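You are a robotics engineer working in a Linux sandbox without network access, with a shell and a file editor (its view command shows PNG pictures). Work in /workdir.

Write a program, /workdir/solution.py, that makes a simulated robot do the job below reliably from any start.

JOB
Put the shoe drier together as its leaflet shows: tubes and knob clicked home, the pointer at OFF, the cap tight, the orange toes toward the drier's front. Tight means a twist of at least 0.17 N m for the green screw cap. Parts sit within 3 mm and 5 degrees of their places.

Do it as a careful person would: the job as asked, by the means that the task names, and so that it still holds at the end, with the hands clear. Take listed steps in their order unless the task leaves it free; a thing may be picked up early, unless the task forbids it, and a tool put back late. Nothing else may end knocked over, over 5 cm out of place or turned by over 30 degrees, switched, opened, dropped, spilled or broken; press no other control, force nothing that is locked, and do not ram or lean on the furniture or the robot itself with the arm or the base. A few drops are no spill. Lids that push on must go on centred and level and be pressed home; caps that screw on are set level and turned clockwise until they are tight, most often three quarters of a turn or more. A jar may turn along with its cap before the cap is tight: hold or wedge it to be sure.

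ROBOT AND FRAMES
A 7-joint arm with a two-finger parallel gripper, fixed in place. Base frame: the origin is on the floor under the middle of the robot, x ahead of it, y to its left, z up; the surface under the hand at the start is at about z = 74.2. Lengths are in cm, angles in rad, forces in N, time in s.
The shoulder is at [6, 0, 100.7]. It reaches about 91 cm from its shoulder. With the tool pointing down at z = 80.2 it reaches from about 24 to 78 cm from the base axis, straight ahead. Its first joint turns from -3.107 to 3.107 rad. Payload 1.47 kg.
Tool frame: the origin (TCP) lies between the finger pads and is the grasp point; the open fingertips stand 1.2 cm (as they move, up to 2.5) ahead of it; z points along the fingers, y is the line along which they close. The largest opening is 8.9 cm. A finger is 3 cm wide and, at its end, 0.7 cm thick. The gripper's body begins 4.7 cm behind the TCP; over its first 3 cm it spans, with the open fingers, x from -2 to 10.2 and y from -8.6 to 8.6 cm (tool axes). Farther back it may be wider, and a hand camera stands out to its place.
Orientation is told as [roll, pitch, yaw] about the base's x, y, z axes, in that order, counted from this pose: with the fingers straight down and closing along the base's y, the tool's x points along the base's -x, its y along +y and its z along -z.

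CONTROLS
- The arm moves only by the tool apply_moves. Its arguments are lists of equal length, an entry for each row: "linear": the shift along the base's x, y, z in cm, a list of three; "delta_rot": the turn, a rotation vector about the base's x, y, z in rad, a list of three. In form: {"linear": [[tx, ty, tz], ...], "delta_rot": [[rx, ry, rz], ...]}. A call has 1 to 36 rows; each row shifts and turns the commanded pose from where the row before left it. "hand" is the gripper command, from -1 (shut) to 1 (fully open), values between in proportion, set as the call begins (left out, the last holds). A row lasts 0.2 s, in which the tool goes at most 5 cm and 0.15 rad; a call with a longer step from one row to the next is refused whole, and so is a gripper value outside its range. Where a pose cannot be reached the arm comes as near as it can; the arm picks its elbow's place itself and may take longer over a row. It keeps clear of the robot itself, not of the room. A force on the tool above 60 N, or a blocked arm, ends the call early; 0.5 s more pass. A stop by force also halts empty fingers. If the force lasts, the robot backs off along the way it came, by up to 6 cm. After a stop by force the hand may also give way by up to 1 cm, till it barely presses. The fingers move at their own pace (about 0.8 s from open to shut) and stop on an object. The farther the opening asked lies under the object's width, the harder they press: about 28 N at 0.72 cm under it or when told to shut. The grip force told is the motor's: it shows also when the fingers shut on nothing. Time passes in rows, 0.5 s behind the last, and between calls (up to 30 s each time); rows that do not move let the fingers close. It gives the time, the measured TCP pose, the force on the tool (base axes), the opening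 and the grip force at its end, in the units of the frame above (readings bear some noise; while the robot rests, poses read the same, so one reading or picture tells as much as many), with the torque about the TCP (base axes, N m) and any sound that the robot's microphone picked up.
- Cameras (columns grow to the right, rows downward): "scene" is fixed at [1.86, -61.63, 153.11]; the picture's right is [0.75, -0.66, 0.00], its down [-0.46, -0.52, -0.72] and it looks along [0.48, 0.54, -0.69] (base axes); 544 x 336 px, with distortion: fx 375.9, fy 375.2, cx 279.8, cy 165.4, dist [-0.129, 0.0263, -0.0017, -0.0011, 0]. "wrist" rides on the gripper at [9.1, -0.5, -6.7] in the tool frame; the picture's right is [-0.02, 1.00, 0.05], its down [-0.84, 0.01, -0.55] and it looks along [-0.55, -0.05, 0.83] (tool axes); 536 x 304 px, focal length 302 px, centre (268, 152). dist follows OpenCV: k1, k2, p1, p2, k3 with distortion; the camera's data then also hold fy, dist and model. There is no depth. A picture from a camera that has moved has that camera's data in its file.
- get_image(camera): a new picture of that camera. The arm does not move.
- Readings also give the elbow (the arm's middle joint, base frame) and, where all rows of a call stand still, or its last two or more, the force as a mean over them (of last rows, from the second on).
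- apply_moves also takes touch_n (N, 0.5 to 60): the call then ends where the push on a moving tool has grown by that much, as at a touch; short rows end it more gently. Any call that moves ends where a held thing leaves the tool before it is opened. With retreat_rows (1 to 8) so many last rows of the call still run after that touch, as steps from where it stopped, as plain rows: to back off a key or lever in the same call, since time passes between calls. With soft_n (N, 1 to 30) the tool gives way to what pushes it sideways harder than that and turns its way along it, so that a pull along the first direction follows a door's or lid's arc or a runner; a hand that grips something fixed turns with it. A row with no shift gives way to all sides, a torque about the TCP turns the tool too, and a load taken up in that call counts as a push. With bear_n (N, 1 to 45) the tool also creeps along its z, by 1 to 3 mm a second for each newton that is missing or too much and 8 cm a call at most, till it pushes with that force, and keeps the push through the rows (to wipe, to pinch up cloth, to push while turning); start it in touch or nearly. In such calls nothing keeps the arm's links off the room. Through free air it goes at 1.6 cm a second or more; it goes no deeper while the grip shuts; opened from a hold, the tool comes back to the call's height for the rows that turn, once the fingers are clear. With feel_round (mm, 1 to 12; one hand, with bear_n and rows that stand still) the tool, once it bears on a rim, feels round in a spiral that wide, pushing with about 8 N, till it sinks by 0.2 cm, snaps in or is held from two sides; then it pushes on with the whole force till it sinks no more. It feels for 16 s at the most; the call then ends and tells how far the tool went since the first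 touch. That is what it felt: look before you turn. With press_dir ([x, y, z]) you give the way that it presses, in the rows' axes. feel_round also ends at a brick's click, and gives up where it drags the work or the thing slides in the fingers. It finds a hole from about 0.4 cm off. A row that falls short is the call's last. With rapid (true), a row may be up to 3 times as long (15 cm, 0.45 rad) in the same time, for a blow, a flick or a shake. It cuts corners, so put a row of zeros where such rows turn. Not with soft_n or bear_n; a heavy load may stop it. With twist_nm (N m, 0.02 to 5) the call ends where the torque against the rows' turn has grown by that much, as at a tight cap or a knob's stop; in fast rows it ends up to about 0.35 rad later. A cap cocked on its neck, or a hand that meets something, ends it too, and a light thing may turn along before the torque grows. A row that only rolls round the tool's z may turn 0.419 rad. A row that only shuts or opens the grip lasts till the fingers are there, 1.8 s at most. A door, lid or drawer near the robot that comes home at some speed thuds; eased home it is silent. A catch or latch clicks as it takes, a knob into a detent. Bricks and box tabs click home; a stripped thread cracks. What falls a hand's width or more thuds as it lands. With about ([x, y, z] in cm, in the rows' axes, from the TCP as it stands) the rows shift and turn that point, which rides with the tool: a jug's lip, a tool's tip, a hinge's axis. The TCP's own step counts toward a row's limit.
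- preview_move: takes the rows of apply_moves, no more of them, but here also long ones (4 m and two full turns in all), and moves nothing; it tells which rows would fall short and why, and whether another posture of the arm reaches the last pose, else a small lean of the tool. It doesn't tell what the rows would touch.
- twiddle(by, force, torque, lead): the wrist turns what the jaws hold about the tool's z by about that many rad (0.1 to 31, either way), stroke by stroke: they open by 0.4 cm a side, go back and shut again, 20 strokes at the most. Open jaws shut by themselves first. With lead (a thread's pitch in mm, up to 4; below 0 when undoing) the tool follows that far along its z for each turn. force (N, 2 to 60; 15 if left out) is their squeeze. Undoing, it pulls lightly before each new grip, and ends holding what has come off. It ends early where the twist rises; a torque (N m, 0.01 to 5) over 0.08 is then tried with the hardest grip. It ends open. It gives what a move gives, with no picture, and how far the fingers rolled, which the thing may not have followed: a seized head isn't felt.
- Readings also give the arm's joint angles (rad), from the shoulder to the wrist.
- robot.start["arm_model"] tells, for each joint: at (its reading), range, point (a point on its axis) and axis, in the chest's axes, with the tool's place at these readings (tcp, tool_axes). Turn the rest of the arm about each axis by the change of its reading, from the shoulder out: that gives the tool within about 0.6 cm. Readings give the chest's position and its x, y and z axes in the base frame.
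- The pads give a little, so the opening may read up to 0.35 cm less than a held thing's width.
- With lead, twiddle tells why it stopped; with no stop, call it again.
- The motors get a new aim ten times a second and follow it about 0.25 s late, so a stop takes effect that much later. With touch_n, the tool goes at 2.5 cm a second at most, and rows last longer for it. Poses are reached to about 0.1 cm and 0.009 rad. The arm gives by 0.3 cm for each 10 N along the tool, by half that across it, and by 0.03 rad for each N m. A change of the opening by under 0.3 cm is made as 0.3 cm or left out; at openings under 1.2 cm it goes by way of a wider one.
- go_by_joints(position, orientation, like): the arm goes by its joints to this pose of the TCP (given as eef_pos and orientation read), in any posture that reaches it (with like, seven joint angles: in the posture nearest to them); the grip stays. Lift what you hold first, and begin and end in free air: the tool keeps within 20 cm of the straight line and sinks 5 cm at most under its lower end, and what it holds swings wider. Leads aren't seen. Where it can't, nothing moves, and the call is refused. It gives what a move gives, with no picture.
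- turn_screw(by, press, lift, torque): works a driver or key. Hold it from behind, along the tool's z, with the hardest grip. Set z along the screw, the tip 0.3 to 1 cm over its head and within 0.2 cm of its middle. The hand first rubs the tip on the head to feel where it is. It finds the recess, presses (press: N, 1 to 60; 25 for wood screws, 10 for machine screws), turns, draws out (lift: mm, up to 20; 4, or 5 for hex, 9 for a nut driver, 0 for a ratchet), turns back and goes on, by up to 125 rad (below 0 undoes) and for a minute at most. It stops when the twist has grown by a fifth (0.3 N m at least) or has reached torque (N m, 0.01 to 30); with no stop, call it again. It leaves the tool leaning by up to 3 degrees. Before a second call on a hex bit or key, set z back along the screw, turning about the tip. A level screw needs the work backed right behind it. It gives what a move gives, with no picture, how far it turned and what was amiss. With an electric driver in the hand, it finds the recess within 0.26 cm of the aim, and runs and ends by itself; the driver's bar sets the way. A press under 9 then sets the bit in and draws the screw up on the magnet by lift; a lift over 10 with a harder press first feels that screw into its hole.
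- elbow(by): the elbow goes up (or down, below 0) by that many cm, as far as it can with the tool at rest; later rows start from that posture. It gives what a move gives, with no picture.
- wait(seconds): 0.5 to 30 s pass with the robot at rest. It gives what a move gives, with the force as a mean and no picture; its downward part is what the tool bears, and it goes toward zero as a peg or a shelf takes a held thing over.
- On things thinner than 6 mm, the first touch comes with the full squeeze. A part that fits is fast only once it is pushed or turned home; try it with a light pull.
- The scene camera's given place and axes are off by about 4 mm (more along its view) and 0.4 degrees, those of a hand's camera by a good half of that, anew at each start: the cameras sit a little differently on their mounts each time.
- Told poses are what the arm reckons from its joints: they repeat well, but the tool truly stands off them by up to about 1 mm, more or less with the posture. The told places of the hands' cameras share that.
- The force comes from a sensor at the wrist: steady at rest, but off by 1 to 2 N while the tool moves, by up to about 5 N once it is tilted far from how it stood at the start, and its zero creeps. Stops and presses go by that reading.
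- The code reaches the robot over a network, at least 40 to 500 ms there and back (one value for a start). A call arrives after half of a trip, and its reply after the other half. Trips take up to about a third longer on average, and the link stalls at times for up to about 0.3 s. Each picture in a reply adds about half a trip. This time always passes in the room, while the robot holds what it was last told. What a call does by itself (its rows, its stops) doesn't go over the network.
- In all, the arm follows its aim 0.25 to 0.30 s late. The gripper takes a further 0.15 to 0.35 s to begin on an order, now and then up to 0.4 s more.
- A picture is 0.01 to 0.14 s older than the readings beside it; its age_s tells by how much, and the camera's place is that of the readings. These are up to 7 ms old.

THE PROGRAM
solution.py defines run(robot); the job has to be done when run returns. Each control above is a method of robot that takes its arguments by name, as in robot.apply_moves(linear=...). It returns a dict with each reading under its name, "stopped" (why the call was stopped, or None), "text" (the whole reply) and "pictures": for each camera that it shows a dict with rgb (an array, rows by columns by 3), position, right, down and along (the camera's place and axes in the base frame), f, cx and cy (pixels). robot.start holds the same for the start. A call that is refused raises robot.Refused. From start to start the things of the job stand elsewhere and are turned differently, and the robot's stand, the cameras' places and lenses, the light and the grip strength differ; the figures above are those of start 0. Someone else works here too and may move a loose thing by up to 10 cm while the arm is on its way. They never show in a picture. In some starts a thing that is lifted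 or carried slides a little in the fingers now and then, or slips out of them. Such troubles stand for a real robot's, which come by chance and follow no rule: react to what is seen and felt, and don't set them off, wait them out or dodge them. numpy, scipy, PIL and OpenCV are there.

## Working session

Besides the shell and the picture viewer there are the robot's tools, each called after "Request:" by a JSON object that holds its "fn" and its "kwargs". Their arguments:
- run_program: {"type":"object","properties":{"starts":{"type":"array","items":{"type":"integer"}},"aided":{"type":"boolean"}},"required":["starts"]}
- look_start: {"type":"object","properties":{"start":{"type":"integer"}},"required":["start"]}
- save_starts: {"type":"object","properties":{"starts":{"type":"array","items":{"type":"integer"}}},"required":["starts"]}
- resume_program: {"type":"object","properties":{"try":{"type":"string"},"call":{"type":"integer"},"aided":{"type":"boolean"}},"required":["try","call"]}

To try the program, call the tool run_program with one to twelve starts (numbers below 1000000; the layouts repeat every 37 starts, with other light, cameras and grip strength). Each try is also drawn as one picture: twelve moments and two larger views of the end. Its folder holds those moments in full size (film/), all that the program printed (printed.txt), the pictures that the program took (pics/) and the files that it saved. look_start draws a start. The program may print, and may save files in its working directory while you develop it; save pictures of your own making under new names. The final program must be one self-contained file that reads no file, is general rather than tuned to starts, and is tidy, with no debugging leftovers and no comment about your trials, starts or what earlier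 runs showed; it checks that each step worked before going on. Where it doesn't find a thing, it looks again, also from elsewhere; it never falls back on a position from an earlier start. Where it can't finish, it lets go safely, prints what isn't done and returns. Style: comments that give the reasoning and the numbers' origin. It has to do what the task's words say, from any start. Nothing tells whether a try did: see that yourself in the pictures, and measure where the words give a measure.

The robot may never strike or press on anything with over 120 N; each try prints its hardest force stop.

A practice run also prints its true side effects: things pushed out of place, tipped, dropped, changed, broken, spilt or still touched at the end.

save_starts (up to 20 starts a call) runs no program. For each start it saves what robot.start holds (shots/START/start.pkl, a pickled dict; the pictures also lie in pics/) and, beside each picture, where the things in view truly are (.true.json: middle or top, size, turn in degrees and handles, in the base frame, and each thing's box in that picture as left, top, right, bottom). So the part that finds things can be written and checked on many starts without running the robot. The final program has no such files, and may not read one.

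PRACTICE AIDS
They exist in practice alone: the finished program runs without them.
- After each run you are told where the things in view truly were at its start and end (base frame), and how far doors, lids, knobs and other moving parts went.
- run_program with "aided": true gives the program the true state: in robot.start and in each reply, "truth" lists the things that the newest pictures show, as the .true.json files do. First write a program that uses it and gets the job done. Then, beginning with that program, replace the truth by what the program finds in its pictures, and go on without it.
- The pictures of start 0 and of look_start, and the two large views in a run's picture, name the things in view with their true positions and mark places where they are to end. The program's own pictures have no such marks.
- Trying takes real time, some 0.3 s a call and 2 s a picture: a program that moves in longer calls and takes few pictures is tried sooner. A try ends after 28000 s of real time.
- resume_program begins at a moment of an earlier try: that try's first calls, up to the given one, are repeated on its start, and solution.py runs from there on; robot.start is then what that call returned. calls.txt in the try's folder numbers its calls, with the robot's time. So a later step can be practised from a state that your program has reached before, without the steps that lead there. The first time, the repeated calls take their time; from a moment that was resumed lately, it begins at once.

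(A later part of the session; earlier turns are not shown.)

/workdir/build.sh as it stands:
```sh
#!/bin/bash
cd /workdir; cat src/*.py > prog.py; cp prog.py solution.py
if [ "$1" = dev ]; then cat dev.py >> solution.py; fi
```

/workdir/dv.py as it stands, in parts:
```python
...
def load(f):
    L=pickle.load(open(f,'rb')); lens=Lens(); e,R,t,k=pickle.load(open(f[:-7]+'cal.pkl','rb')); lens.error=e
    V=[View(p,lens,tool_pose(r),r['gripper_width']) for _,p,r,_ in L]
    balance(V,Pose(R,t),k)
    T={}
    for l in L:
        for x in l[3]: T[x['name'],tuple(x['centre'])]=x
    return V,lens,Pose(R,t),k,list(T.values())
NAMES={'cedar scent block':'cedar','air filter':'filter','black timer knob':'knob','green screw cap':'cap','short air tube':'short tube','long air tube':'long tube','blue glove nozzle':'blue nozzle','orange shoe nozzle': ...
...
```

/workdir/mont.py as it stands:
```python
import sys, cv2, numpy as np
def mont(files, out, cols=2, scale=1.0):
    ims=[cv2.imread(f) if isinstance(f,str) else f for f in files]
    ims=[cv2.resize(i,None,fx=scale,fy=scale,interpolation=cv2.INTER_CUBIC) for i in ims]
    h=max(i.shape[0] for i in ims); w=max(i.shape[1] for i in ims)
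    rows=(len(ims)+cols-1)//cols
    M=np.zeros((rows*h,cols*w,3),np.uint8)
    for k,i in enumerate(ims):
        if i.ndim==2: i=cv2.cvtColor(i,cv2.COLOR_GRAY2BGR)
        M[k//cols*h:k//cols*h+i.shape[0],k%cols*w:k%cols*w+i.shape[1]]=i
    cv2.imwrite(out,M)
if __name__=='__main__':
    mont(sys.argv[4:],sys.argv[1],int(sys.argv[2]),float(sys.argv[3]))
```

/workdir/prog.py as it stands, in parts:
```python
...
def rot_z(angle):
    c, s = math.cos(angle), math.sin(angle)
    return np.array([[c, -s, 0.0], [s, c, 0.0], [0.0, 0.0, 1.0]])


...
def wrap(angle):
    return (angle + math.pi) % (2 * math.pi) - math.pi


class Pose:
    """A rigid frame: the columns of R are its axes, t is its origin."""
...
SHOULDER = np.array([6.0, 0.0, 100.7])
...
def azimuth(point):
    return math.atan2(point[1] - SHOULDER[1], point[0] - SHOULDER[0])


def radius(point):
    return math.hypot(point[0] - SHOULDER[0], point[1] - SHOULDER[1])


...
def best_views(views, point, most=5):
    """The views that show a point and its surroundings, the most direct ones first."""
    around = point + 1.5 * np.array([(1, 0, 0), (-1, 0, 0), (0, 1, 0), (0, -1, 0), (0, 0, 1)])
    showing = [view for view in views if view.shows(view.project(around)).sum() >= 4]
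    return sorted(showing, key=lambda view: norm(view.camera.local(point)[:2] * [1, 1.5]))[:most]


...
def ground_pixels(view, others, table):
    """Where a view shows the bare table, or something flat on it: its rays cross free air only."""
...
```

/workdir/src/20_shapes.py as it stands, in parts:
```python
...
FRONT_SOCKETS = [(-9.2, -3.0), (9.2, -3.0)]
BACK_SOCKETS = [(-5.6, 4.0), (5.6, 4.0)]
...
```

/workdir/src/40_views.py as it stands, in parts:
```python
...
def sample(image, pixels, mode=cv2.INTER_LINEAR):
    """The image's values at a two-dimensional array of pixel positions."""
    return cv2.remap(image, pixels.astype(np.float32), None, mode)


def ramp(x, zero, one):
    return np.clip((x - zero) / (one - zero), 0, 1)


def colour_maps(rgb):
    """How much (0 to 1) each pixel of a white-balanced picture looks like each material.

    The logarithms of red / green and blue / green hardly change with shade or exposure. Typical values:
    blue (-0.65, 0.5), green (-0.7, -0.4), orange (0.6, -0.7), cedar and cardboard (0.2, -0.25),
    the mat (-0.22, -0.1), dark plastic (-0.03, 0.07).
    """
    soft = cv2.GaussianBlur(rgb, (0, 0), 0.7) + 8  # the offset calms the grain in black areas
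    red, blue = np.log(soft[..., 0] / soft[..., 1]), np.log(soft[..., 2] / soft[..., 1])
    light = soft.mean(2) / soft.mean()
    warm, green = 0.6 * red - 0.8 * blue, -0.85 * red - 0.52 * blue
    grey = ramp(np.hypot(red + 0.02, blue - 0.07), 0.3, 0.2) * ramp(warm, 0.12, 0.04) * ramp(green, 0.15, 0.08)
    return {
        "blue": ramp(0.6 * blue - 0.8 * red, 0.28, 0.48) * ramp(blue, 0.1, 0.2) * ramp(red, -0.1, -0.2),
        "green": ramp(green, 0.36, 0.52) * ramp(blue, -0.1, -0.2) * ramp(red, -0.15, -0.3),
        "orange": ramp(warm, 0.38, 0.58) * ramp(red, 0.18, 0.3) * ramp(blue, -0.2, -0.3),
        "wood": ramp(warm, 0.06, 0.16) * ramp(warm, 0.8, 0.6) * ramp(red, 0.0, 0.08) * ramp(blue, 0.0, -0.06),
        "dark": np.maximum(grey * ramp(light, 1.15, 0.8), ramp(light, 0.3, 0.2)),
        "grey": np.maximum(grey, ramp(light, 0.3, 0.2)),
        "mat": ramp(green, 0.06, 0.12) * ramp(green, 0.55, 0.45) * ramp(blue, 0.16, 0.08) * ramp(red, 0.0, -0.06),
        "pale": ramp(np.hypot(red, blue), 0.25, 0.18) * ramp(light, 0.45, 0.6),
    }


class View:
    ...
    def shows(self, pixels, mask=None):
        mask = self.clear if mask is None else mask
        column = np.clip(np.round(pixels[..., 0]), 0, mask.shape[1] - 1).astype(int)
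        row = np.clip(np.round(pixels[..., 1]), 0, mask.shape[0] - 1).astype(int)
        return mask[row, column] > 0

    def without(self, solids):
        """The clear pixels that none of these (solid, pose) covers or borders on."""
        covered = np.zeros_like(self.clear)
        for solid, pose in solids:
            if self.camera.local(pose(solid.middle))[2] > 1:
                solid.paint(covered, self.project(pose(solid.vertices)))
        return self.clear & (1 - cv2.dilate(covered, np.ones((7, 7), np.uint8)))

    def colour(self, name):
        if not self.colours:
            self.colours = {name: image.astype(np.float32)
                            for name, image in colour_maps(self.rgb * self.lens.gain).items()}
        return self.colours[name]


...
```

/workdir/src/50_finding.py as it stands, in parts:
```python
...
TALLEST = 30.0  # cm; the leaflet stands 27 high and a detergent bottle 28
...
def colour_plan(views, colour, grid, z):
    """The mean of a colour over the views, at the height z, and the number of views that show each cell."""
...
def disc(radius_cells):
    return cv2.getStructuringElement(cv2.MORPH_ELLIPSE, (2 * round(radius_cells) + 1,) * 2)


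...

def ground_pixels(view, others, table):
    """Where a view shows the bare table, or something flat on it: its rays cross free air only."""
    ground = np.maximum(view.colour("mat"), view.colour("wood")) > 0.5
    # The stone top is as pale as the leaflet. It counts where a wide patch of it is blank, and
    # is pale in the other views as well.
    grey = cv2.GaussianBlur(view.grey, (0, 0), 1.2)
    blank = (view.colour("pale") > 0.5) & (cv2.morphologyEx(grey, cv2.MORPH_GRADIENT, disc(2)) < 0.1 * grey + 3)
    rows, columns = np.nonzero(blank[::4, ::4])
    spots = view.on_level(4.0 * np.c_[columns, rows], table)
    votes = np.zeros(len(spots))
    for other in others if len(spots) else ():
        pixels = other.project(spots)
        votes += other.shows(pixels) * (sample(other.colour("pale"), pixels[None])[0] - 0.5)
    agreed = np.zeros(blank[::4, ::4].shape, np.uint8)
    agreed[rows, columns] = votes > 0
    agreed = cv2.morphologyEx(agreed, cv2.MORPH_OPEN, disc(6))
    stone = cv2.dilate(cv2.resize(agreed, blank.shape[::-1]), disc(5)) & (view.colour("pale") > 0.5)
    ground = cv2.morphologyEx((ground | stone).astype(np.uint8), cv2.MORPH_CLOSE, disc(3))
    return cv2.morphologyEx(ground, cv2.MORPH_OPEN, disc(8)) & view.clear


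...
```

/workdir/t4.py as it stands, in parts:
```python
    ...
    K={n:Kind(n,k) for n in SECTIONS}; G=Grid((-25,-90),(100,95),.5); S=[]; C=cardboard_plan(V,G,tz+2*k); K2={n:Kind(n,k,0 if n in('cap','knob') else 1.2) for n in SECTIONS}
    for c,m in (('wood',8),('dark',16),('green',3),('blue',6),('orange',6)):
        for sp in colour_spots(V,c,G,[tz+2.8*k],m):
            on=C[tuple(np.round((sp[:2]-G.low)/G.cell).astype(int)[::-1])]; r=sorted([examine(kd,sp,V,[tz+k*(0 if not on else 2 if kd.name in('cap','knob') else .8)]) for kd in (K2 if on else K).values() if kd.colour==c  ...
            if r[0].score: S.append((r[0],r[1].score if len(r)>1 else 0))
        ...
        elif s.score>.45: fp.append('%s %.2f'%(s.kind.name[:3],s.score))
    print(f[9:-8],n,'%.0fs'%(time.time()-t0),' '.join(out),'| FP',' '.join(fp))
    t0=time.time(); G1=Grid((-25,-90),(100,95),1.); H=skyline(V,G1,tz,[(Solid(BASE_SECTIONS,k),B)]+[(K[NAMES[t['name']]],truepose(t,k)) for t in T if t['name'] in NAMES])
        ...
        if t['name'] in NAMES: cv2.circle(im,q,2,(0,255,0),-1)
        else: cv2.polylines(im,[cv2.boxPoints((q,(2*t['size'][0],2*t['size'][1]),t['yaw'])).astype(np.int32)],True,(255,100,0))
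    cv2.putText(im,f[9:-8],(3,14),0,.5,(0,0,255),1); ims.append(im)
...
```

View /workdir/v/a.png

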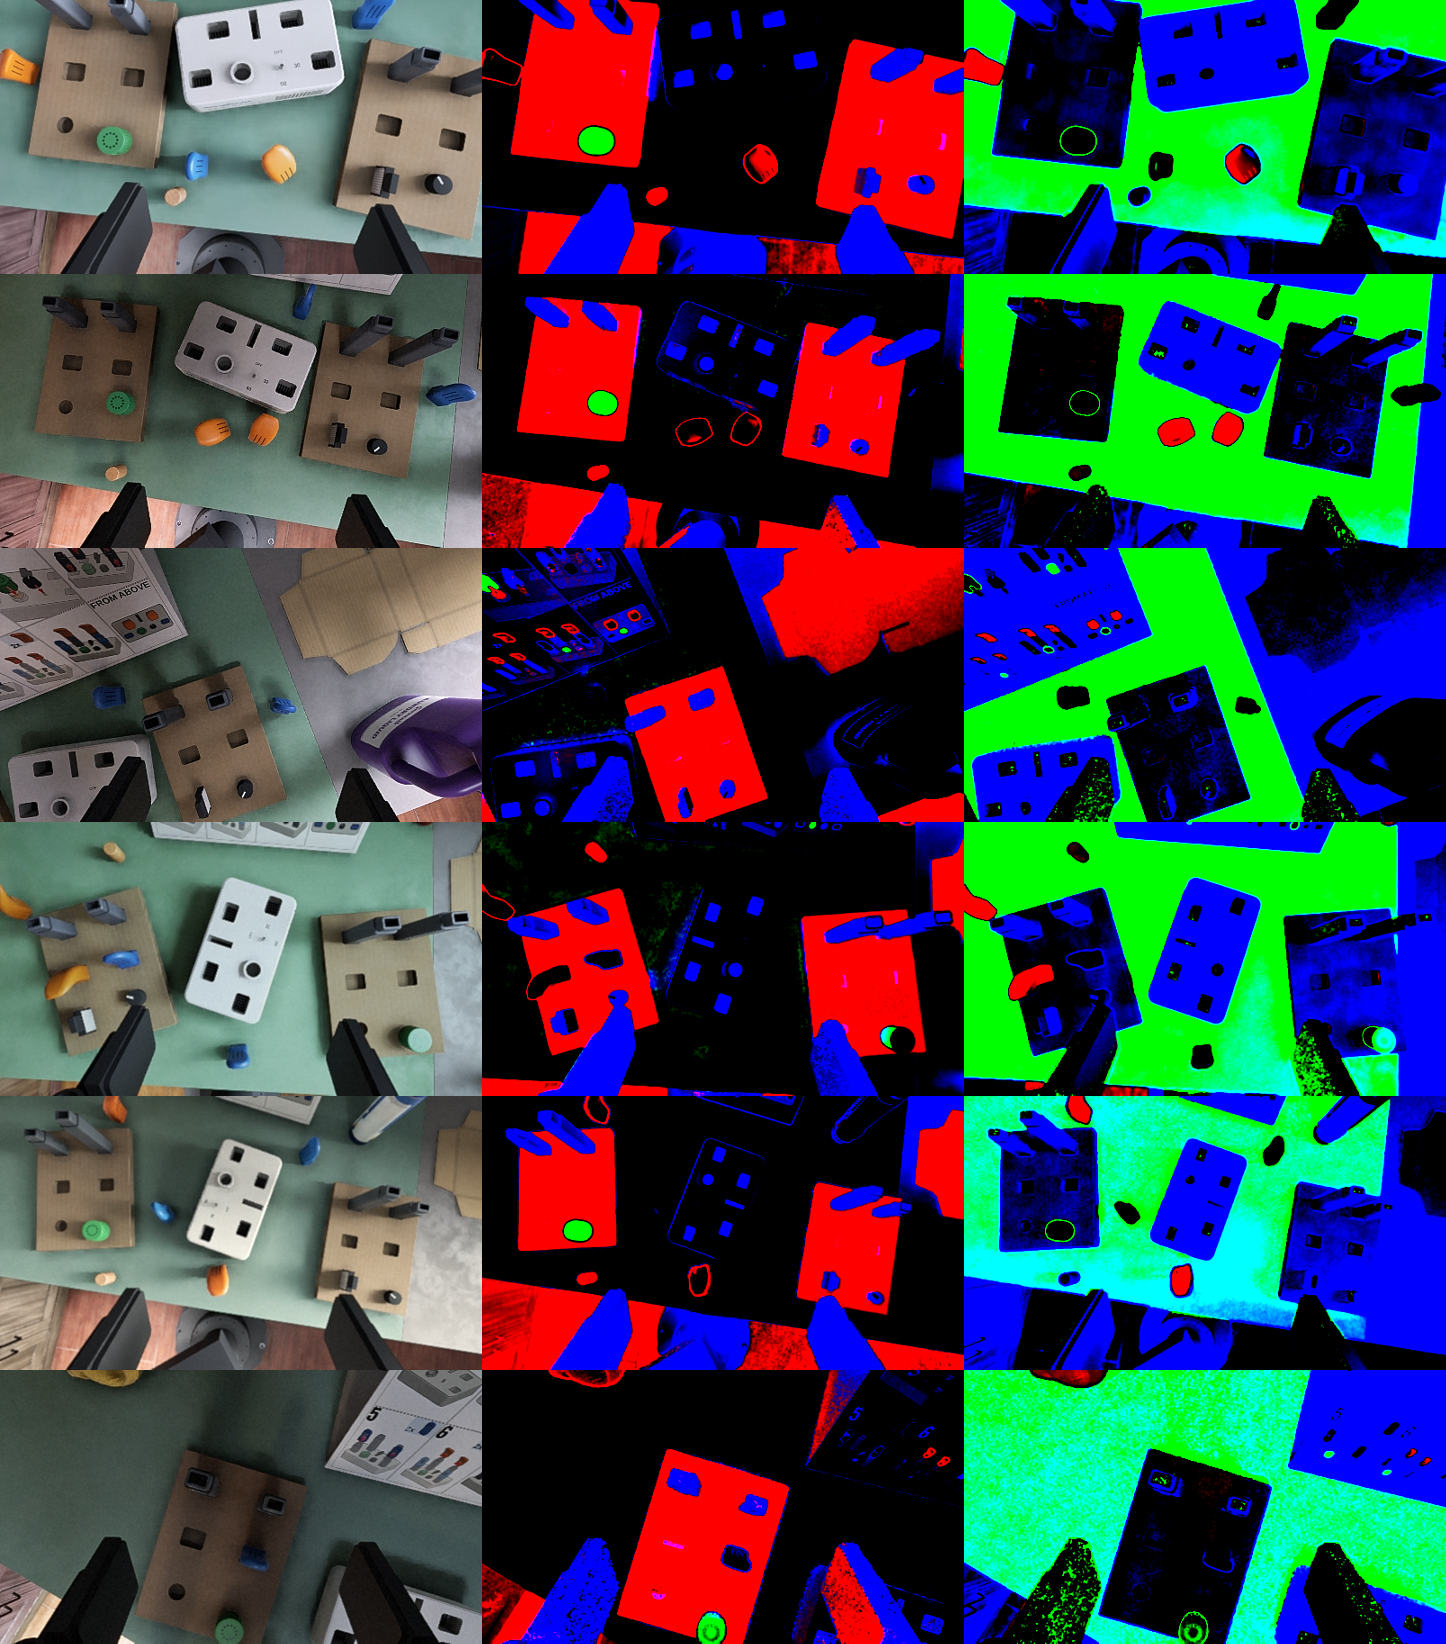

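```bash
cd /workdir && sed -i "s/(0 if not on else 2 if kd.name in('cap','knob') else .8)/2*on/; s/        else: cv2.polylines/        elif 'size' in t: cv2.polylines/" t4.py && python3 t4.py
```

```text
start0 12 6s ced 0.95 lon 0.91 sho 0.85 lon 0.90 sho 0.90 kno 0.84 fil 0.80 cap 0.95 blu 0.88 blu 0.94 ora 0.94 ora 0.90 | FP fil 0.45 fil 0.49 lon 0.45 blu 0.51 blu 0.47 ora 0.51
    0.2 ptr -0.6
start13 12 6s ced 0.94 sho 0.87 kno 0.86 lon 0.87 sho 0.83 lon 0.84 fil 0.83 cap 0.93 blu 0.90 blu 0.88 ora 0.88 ora 0.92 | FP ced 0.54 ced 0.47 kno 0.47 fil 0.48 fil 0.47
    0.3 ptr 2.5
start19 11 6s ced 0.89 lon 0.84 lon 0.85 e0.1,3 sho 0.77 sho 0.78 kno 0.77 cap 0.94 blu 0.94 blu 0.91 ora 0.84 ora 0.94 | FP ora 0.46
    0.3 ptr -2.4
start2 12 6s ced 0.85 sho 0.84 lon 0.80 kno 0.80 sho 0.78 lon 0.75 fil 0.83 cap 0.93 blu 0.91 blu 0.89 ora 0.89 ora 0.88 | FP 
    0.3 ptr -2.7
start21 11 6s ced 0.90 kno 0.87 lon 0.84 sho 0.86 sho 0.86 lon 0.82 cap 0.78 blu 0.87 blu 0.88 ora 0.89 ora 0.94 | FP lon 0.50 kno 0.49
    0.3 ptr 0.7
start24 11 7s ced 0.85 lon 0.91 sho 0.89 lon 0.92 sho 0.89 kno 0.85 cap 0.95 blu 0.91 blu 0.96 ora 0.92 ora 0.92 | FP ced 0.49 fil 0.45 fil 0.48
    0.3 ptr -3.6
start3 12 6s ced 0.89 kno 0.86 sho 0.83 lon 0.84 lon 0.89 sho 0.84 fil 0.83 cap 0.94 blu 0.88 blu 0.82 ora 0.89 ora 0.66 | FP ced 0.49 ced 0.57 ced 0.61 ced 0.48 fil 0.51
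    0.3 ptr -2.4
start34 11 7s ced 0.91 sho 0.85 lon 0.92 lon 0.89 sho 0.81 kno 0.87 cap 0.96 blu 0.94 blu 0.93 ora 0.93 ora 0.94 | FP ced 0.45 ced 0.50 ced 0.54 fil 0.51 fil 0.51 kno 0.48 ora 0.57 ora 0.54
    0.3 ptr 1.3
start4 13 7s ced 0.72 kno 0.86 sho 0.88 fil 0.84 lon 0.85 sho 0.85 lon 0.80 cap 0.92 blu 0.81 blu 0.81 e0.2,5 blu 0.83 e0.2,6 ora 0.86 ora 0.88 | FP ced 0.46 fil 0.47 fil 0.47 fil 0.47
    0.3 ptr 0.9
start5 12 6s ced 0.91 sho 0.87 kno 0.87 lon 0.82 lon 0.85 sho 0.79 fil 0.83 cap 0.94 blu 0.94 blu 0.93 ora 0.91 ora 0.90 | FP ced 0.53 fil 0.55
    0.3 ptr 0.0
start6 12 6s ced 0.95 lon 0.87 kno 0.86 sho 0.85 sho 0.80 lon 0.78 fil 0.85 cap 0.80 blu 0.91 blu 0.86 ora 0.90 ora 0.70 | FP sho 0.47 fil 0.56 blu 0.50
    0.3 ptr -1.8
start8 11 6s ced 0.81 sho 0.92 lon 0.82 kno 0.88 lon 0.85 sho 0.79 cap 0.95 blu 0.95 blu 0.92 ora 0.91 ora 0.80 | FP sho 0.52
    0.3 ptr -1.7
```

View /workdir/v/a.png

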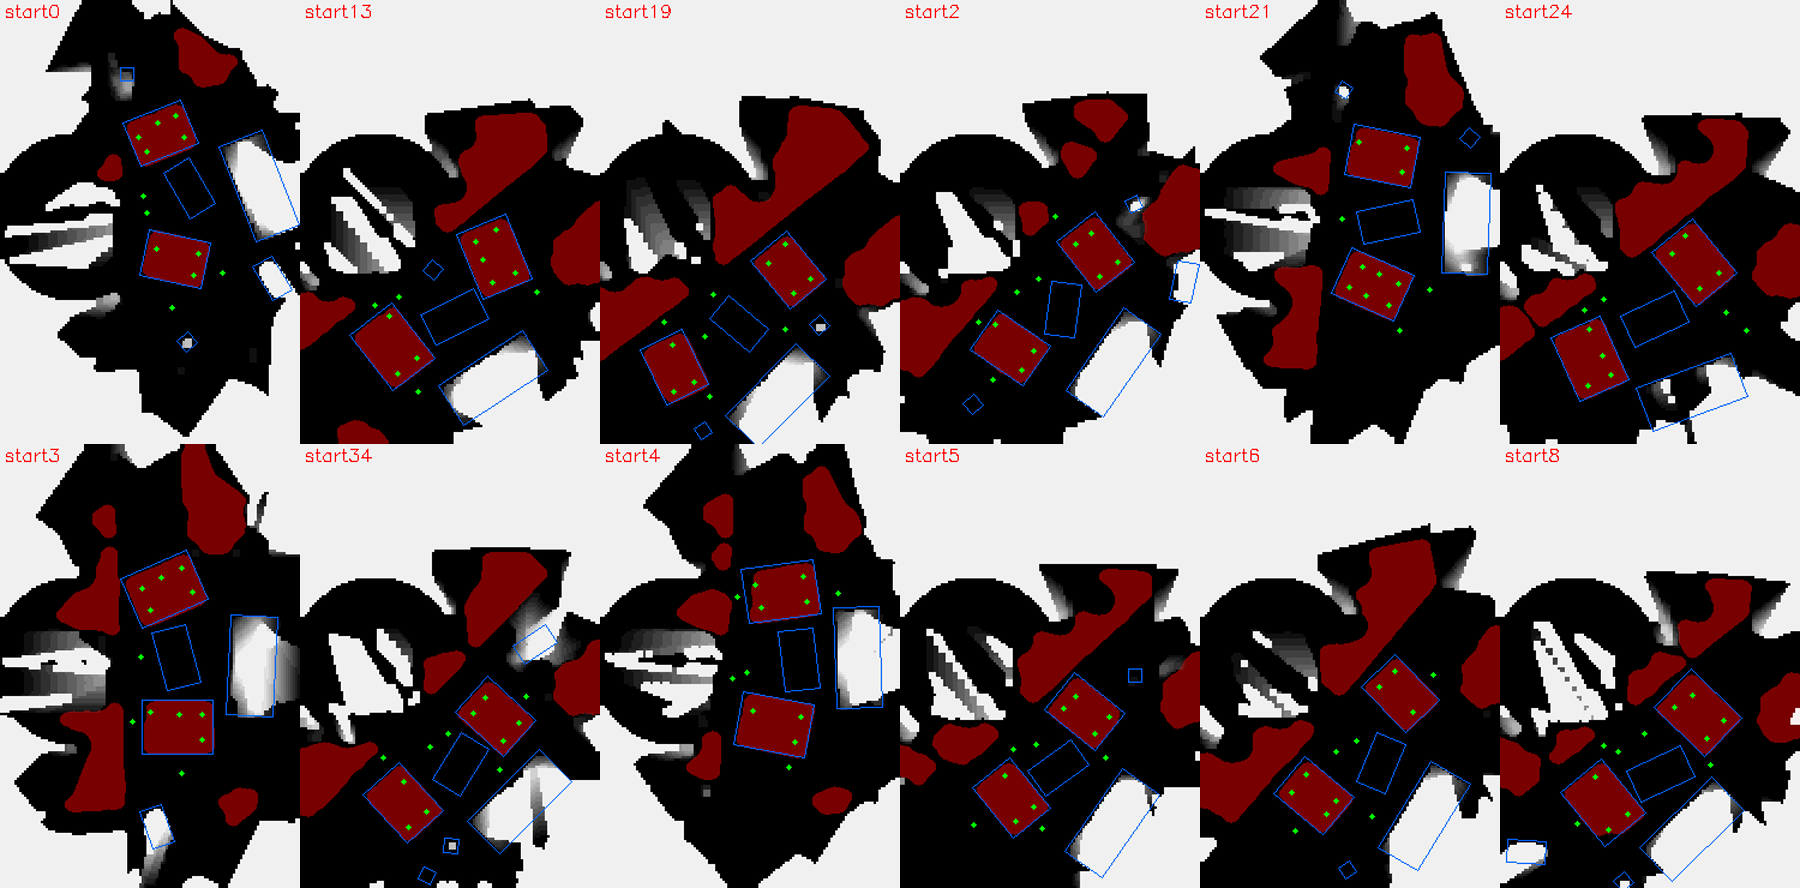

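```bash
cd /workdir && cat > t3.py <<'E'
from dv import *
ims=[]
for s in (13,5,2,24,6):
    V,lens,B,k,T=load(f'runs/007_start{s}/log.pkl'); tz=B.t[2]-6*k
    print(s,[(t['name'],t.get('size')) for t in T if t['name'] not in NAMES and 'insert' not in t['name'] and 'drier' not in t['name']])
    c=[t for t in T if ('can' if s!=24 else 'leaflet') in t['name']][0]['centre']
    for v in (best_views(V,np.r_[c[:2],tz+2])*4)[:4]:
        g=ground_pixels(v,[o for o in V if o is not v],tz); im=v.raw[...,::-1].copy(); im[g>0]//=3; ims.append(im)
mont(ims,'v/a.png',4,.75)
E
python3 t3.py
```

```text
13 [('card box left lid wing', None), ('card box left back ear', None), ('card box lid flap', None), ('air freshener can', [5.7, 5.7, 21.6])]
5 [('oven cleaner can', [5.7, 5.7, 21.6]), ('card box left lid wing', None), ('card box lid flap', None)]
2 [('air freshener can', [5.7, 5.7, 21.6]), ('card box left lid wing', None), ('card box left back ear', None), ('laundry detergent', [16.5, 9.2, 28.6]), ('oven cleaner can', [5.7, 5.7, 21.6])]
24 [('card box lid flap', None), ('card box left lid wing', None), ('card box left back ear', None)]
6 [('air freshener can', [5.7, 5.7, 21.6]), ('card box lid flap', None), ('card box left lid wing', None), ('card box left back ear', None)]
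```

View /workdir/v/a.png

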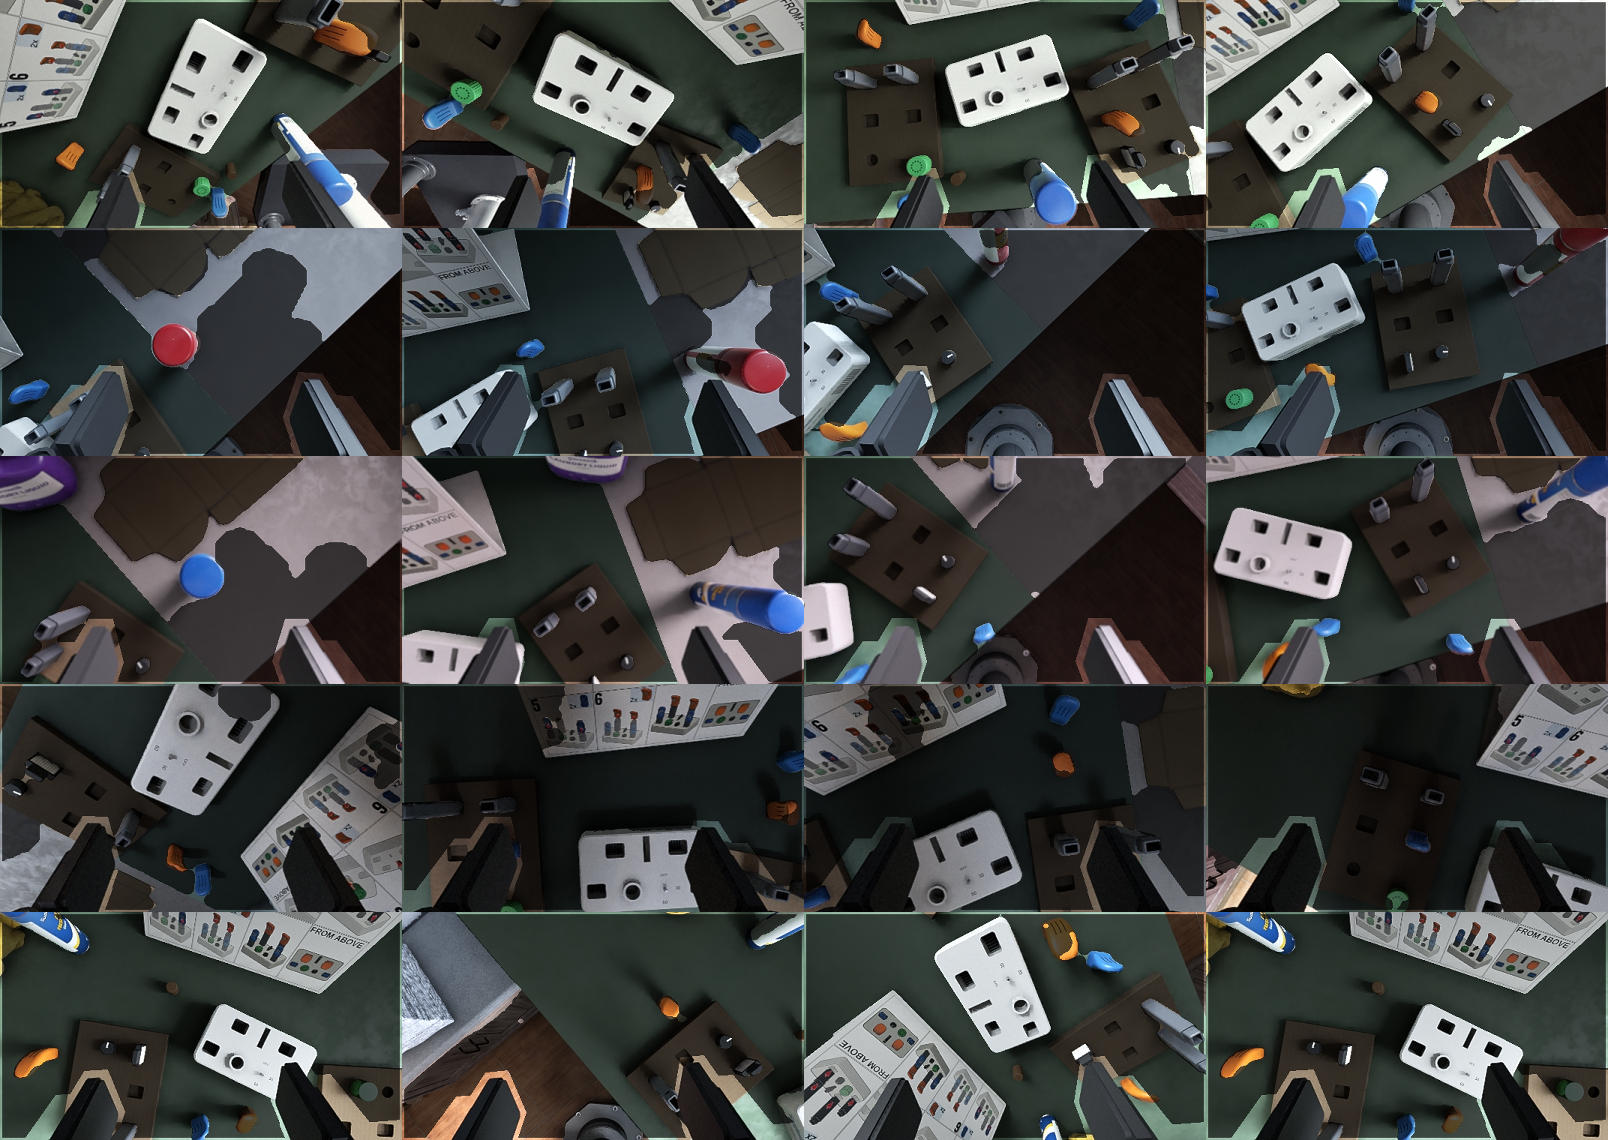

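```bash
cd /workdir && python3 - <<'E'
s=open('src/40_views.py').read()
s=s.replace('''        "wood": ramp(warm, 0.06, 0.16) * ramp(warm, 0.8, 0.6) * ramp(red, 0.0, 0.08) * ramp(blue, 0.0, -0.06),
''','''        "wood": (ramp(warm, 0.06, 0.16) * ramp(warm, 0.8, 0.6) * ramp(red, 0.0, 0.08) * ramp(blue, 0.0, -0.06)
                 * ramp(blue + 1.3 * red, -0.38, -0.25)),
''')
open('src/40_views.py','w').write(s)
s=open('src/50_finding.py').read()
s=s[:s.index('def ground_pixels')]+'''def ground_pixels(view):
    """How surely (0 to 1) each pixel shows the bare table or flat cardboard."""
    # The stone top is as pale as the leaflet, but only the stone has wide blank patches.
    grey = cv2.GaussianBlur(view.grey, (0, 0), 1.2)
    pale = view.colour("pale") > 0.5
    blank = (pale & (cv2.morphologyEx(grey, cv2.MORPH_GRADIENT, disc(2)) < 0.1 * grey + 3)).astype(np.uint8)
    stone = cv2.dilate(cv2.erode(blank, disc(13)), disc(22)) & pale
    return np.max([view.colour("mat"), view.colour("wood"), stone, 0.4 * blank], axis=0).astype(np.float32)


def skyline(views, grid, table, known):
    """For each cell, up to what height over the table something unknown may stand there.

    A view that sees the ground through a place votes for its being free, one that sees something
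    strange votes against, and one that sees a known thing abstains. Things stand on the table, so
    the votes are added up from there, and the column ends where their sum is greatest.
    """
    heights = np.arange(0, TALLEST + 1, 2.0)
    votes, seen = (np.zeros((len(heights), *grid.x.shape), np.float32) for _ in range(2))
    for view in views:
        vote = (0.42 - ground_pixels(view)) * view.without(known) - 0.02 * view.clear
        for level, height in enumerate(heights):
            pixels = grid.pixels(view, table + height)
            votes[level] += sample(vote.astype(np.float32), pixels)
            seen[level] += view.shows(pixels)
    # What no view shows counts as taken, except right in front of the robot.
    distance = np.hypot(grid.x - SHOULDER[0], grid.y)
    votes += 0.01 * (seen == 0) * (distance > 35)
    total = ndimage.uniform_filter(votes, (1, 3, 3)).cumsum(0)
    taken = (total.max(0) > 0.1) & (distance > 22)  # nearer than that, the views show the robot's own stand
    return ndimage.grey_opening(np.where(taken, heights[total.argmax(0)] + 1, 0), size=(3, 3))


'''
open('src/50_finding.py','w').write(s)
s=open('t4.py').read()
s=s.replace("('dark',16),","('dark',16),('grey',12),").replace("or (c,kd.colour)==('dark','grey')","")
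s=s.replace("""' '.join(out),'| FP',' '.join(fp))""","""[o for o in out if 'fil' in o],'| FP',' '.join(x for x in fp if float(x[-4:])>.55),end='')""")
open('t4.py','w').write(s)
E
./build.sh; python3 t4.py
```

```text
start0 11 6s [] | FP     0.3 ptr -0.6
start13 12 6s ['fil 0.83'] | FP     0.3 ptr 2.5
start19 12 6s ['fil 0.83'] | FP fil 0.56 fil 0.56    0.3 ptr -2.4
start2 12 6s ['fil 0.83'] | FP     0.3 ptr -2.7
start21 12 6s ['fil 0.84'] | FP     0.3 ptr 0.7
start24 11 6s [] | FP     0.3 ptr -3.6
start3 11 6s [] | FP ced 0.61 fil 0.58    0.3 ptr -2.4
start34 11 7s [] | FP fil 0.56 ora 0.57    0.3 ptr 1.3
start4 13 7s ['fil 0.84'] | FP     0.3 ptr 0.9
start5 11 6s [] | FP fil 0.56    0.3 ptr 0.0
start6 12 6s ['fil 0.85'] | FP fil 0.56    0.3 ptr -1.8
start8 11 6s [] | FP fil 0.59 fil 0.57    0.3 ptr -1.7
```

View /workdir/v/a.png

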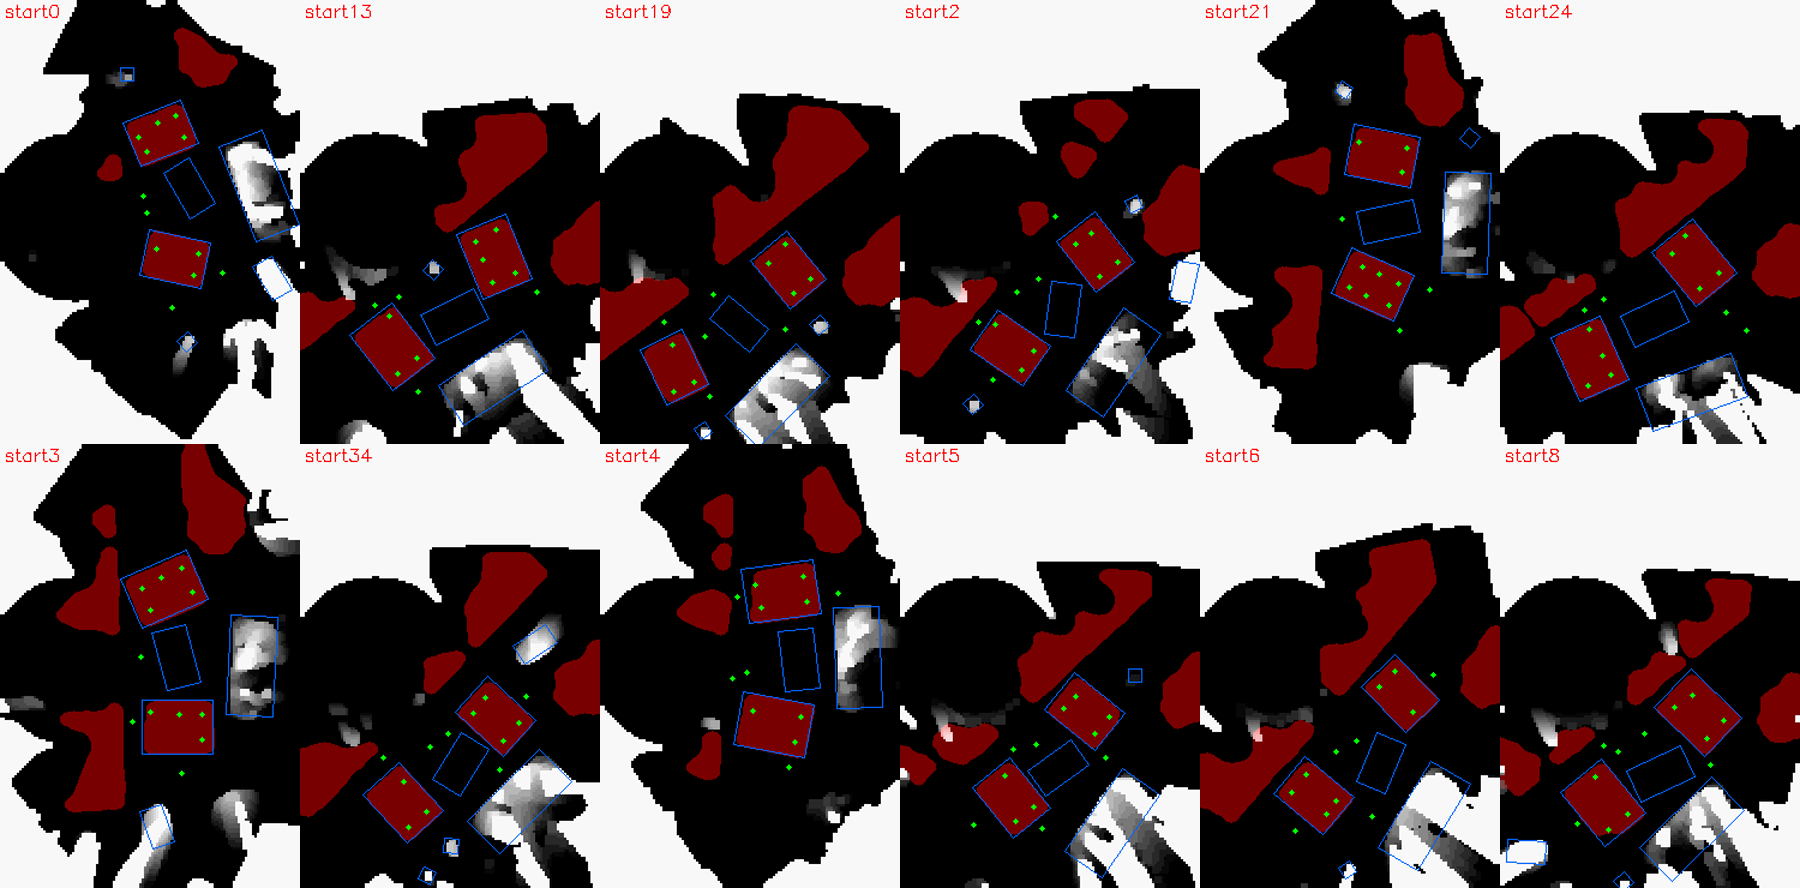

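```bash
cd /workdir && python3 - <<'E'
s=open('src/50_finding.py').read()
s=s[:s.index('def ground_pixels')]+'''def strangeness(view):
    """For each pixel: -1 on wide blank ground, about 0 on what merely has the ground's colours, else +1."""
    grey = cv2.GaussianBlur(view.grey, (0, 0), 1.2)
    blank = cv2.morphologyEx(grey, cv2.MORPH_GRADIENT, disc(2)) < 0.1 * grey + 3
    coloured, pale = np.maximum(view.colour("mat"), view.colour("wood")) > 0.5, view.colour("pale") > 0.5
    # The stone top is as pale as the leaflet, but its blank patches are wider than any on the leaflet.
    ground = (cv2.dilate(cv2.erode(np.uint8(blank & coloured), disc(8)), disc(11)) & coloured
              | cv2.dilate(cv2.erode(np.uint8(blank & pale), disc(24)), disc(30)) & pale)
    return np.select([ground > 0, coloured | pale & blank], [-1, -0.15], 1).astype(np.float32)


def skyline(views, grid, table, known):
    """For each cell, up to what height over the table something unknown may stand there.

    A view that sees the ground through a place votes for its being free, one that sees something
    strange votes against, and one that sees a known thing all but abstains. Things stand on the table,
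    so the votes are added up from there, and the column ends where their sum is greatest.
    """
    heights = np.arange(0, TALLEST, 2.0)
    votes, seen = (np.zeros((len(heights), *grid.x.shape), np.float32) for _ in range(2))
    for view in views:
        vote = np.where(view.without(known), strangeness(view), np.float32(-0.15)) * view.clear
        for level, height in enumerate(heights):
            pixels = grid.pixels(view, table + height)
            votes[level] += sample(vote, pixels)
            seen[level] += view.shows(pixels)
    total = ndimage.uniform_filter(votes + 0.02 * (seen == 0), (1, 3, 3)).cumsum(0)  # unseen counts as taken
    # Between the robot and the mat's edge the views show only the robot's own stand.
    mat = cv2.erode(np.uint8(colour_plan(views, "mat", grid, table)[0] > 0.6), disc(2))
    if mat.any():
        mat = cv2.dilate(cv2.fillConvexPoly(mat, cv2.convexHull(cv2.findNonZero(mat)), 1), disc(2))
    taken = (total.max(0) > 0.2) & ((mat > 0) | (np.hypot(grid.x - SHOULDER[0], grid.y) > 38))
    return ndimage.grey_opening(np.where(taken, heights[total.argmax(0)] + 1, 0), size=(3, 3))


'''
open('src/50_finding.py','w').write(s)
s=open('t4.py').read()
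s=s.replace("('grey',12)","('grey',30)")
open('t4.py','w').write(s)
E
./build.sh; python3 t4.py
```

```text
start0 12 7s ['fil 0.80'] | FP     0.4 ptr -0.6
start13 12 7s ['fil 0.83'] | FP     0.5 ptr 2.5
start19 12 7s ['fil 0.83'] | FP fil 0.56 fil 0.56    0.5 ptr -2.4
start2 12 7s ['fil 0.83'] | FP     0.5 ptr -2.7
start21 12 8s ['fil 0.84'] | FP fil 0.57    0.4 ptr 0.7
start24 11 8s [] | FP     0.5 ptr -3.6
start3 12 8s ['fil 0.83'] | FP ced 0.61 fil 0.58 fil 0.56 fil 0.58    0.4 ptr -2.4
start34 11 8s [] | FP fil 0.56 fil 0.57 ora 0.57    0.4 ptr 1.3
start4 13 8s ['fil 0.84'] | FP     0.4 ptr 0.9
start5 12 7s ['fil 0.83'] | FP fil 0.56    0.4 ptr 0.0
start6 12 7s ['fil 0.85'] | FP fil 0.56 fil 0.57    0.4 ptr -1.8
start8 11 7s [] | FP fil 0.59 fil 0.57    0.4 ptr -1.7
```

View /workdir/v/a.png

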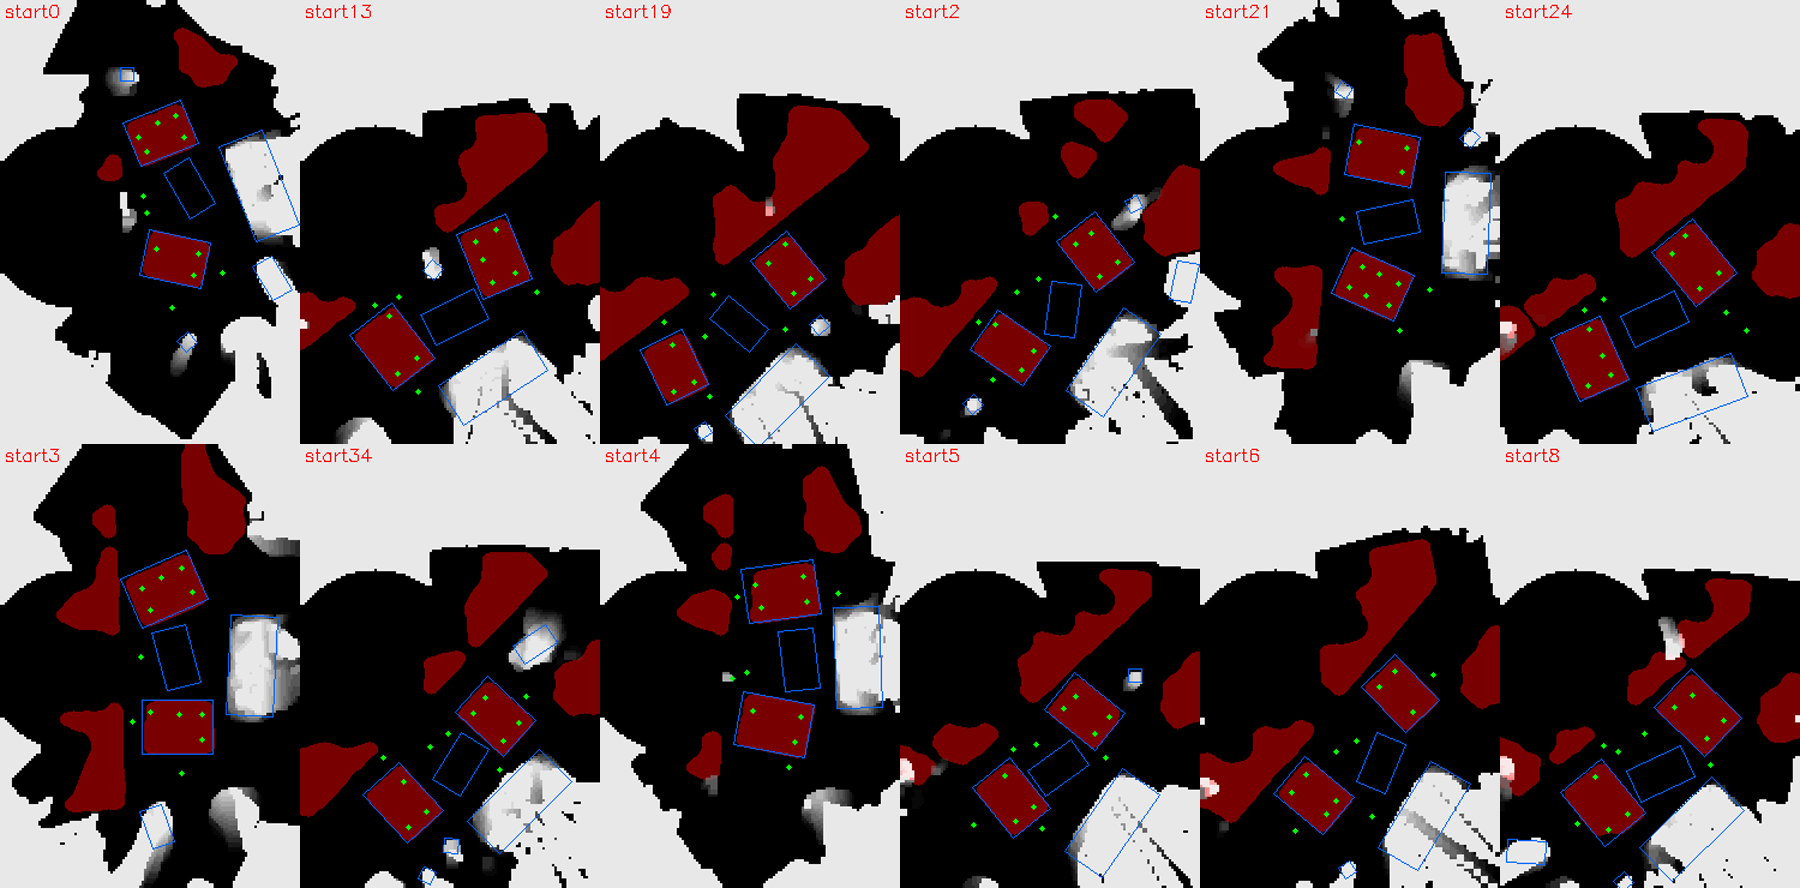

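```bash
cd /workdir && sed -i 's/        mat = cv2.dilate(cv2.fillConvexPoly(mat, cv2.convexHull(cv2.findNonZero(mat)), 1), disc(2))/        cv2.fillConvexPoly(mat, cv2.convexHull(cv2.findNonZero(mat)), 1)/' src/50_finding.py && cat > t3.py <<'E'
from dv import *
o=[]
for s in range(37):
    T={}
    for f in glob.glob(f'shots/{s}/pics/*.true.json'):
        J=json.load(open(f)); J=J.get('things',J) if isinstance(J,dict) else J
        for t in J: T[t['name'],tuple(t['centre'])]=t
    T=list(T.values()); B=[t for t in T if 'drier base' in t['name']][0]; k=B['size'][0]/23.6; P=Pose(rot_z(np.radians(B['yaw'])),np.r_[B['centre'][:2],B['foot_top_z'][0]+6*k])
    r=max(radius(P(np.r_[c,0]*k)) for c in BACK_SOCKETS); z=P.t[2]+k*(11.6+5.8)+1.9
    reach=math.sqrt(64.2**2-(z+24.68-100.7)**2)+7.6
    o.append((round(reach-r,1),s,round(np.degrees(wrap(P.yaw-azimuth(P.t)))),round(max(radius(P(np.r_[c,0]*k)) for c in FRONT_SOCKETS)),[(t['name'][:4],round(radius(t['centre']))) for t in T if t['name'] in NAMES and not 28<radius(t['centre'])<70]))
for x in sorted(o): print(*x)
E
python3 t3.py; grep -o '"[a-z_ ]*":' shots/0/pics/*scene.true.json | sort | uniq -c | tr '\n' ' '; python3 -c "
import pickle;L=pickle.load(open('runs/006_start9/log.pkl','rb'));print(L[2][2]['text'])"
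```

```text
0.2 6 -111 63 [('oran', 72), ('ceda', 77)]
1.3 8 -78 60 [('blue', 72), ('long', 72)]
1.5 27 9 70 [('oran', 85), ('shor', 72), ('shor', 71)]
2.5 10 -124 61 [('shor', 73)]
2.6 31 -107 61 [('oran', 73), ('shor', 77), ('long', 71)]
3.2 12 -96 58 [('blue', 71), ('ceda', 75), ('blac', 70)]
3.6 32 -88 57 [('shor', 75)]
5.0 1 -108 57 [('ceda', 72), ('shor', 73)]
5.8 34 -109 58 [('shor', 71)]
5.9 17 -106 56 [('blue', 76)]
6.4 5 -88 56 [('blue', 76)]
6.4 24 -76 55 [('oran', 75), ('blue', 86), ('long', 71)]
7.0 2 -129 58 []
7.3 13 -77 54 [('oran', 75), ('blue', 75)]
7.8 23 -65 56 [('oran', 70)]
7.9 28 -89 52 [('long', 70), ('shor', 71)]
11.1 22 -103 50 [('oran', 77)]
11.4 19 162 62 [('oran', 77), ('shor', 73)]
12.0 30 -165 57 [('blue', 75)]
12.4 14 -81 48 [('blue', 74)]
12.7 25 105 63 [('long', 74)]
12.8 15 -117 51 [('blue', 76), ('blue', 26)]
12.9 29 121 62 [('ceda', 78)]
13.2 21 -15 56 [('oran', 71), ('ceda', 72)]
13.3 0 -107 50 []
13.9 20 -88 48 [('oran', 75)]
14.2 11 -99 46 [('blue', 27), ('ceda', 24)]
14.5 33 -30 54 [('oran', 71), ('blue', 26), ('blue', 73)]
14.8 26 -85 46 [('oran', 26), ('blue', 73)]
15.1 35 46 60 [('oran', 74), ('blue', 26), ('ceda', 71)]
16.2 7 -78 46 [('blue', 27)]
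16.3 9 -97 45 []
17.1 18 -130 49 [('oran', 25), ('blue', 21)]
17.9 4 83 58 [('oran', 74), ('ceda', 25)]
18.7 3 -103 43 [('oran', 28)]
22.2 36 34 52 []
24.6 16 70 51 [('oran', 74), ('ceda', 81)]
     15 "box":      15 "centre":      15 "foot_top_z":      15 "name":      15 "size":       1 "things":      15 "tilt":       1 "time_s":      15 "yaw": time: 28.0
eef_pos: [49.12, -0.74, 86.5]
orientation: [0.002, -0.004, 1.342]
wrist_force: [0.4, 0.5, 0.3]
mean force: [0.0, 0.51, 0.09]
torque: [-0.09, 0.05, 0.01]
gripper_width: 2.73
grasp_force: 28.5
joint angles: [-0.007, 0.019, -0.012, 2.335, 0.005, 0.787, 1.777]
elbow: [11.81, -0.09, 129.9]
joints allow a turn about the tool's z of: [1.222, -4.712]
chest position: [0.0, 0.02, 100.71]
chest axes: [[1.0, 0.0, 0.0], [0.0, 1.0, 0.0], [0.0, 0.0, 1.0]]
```

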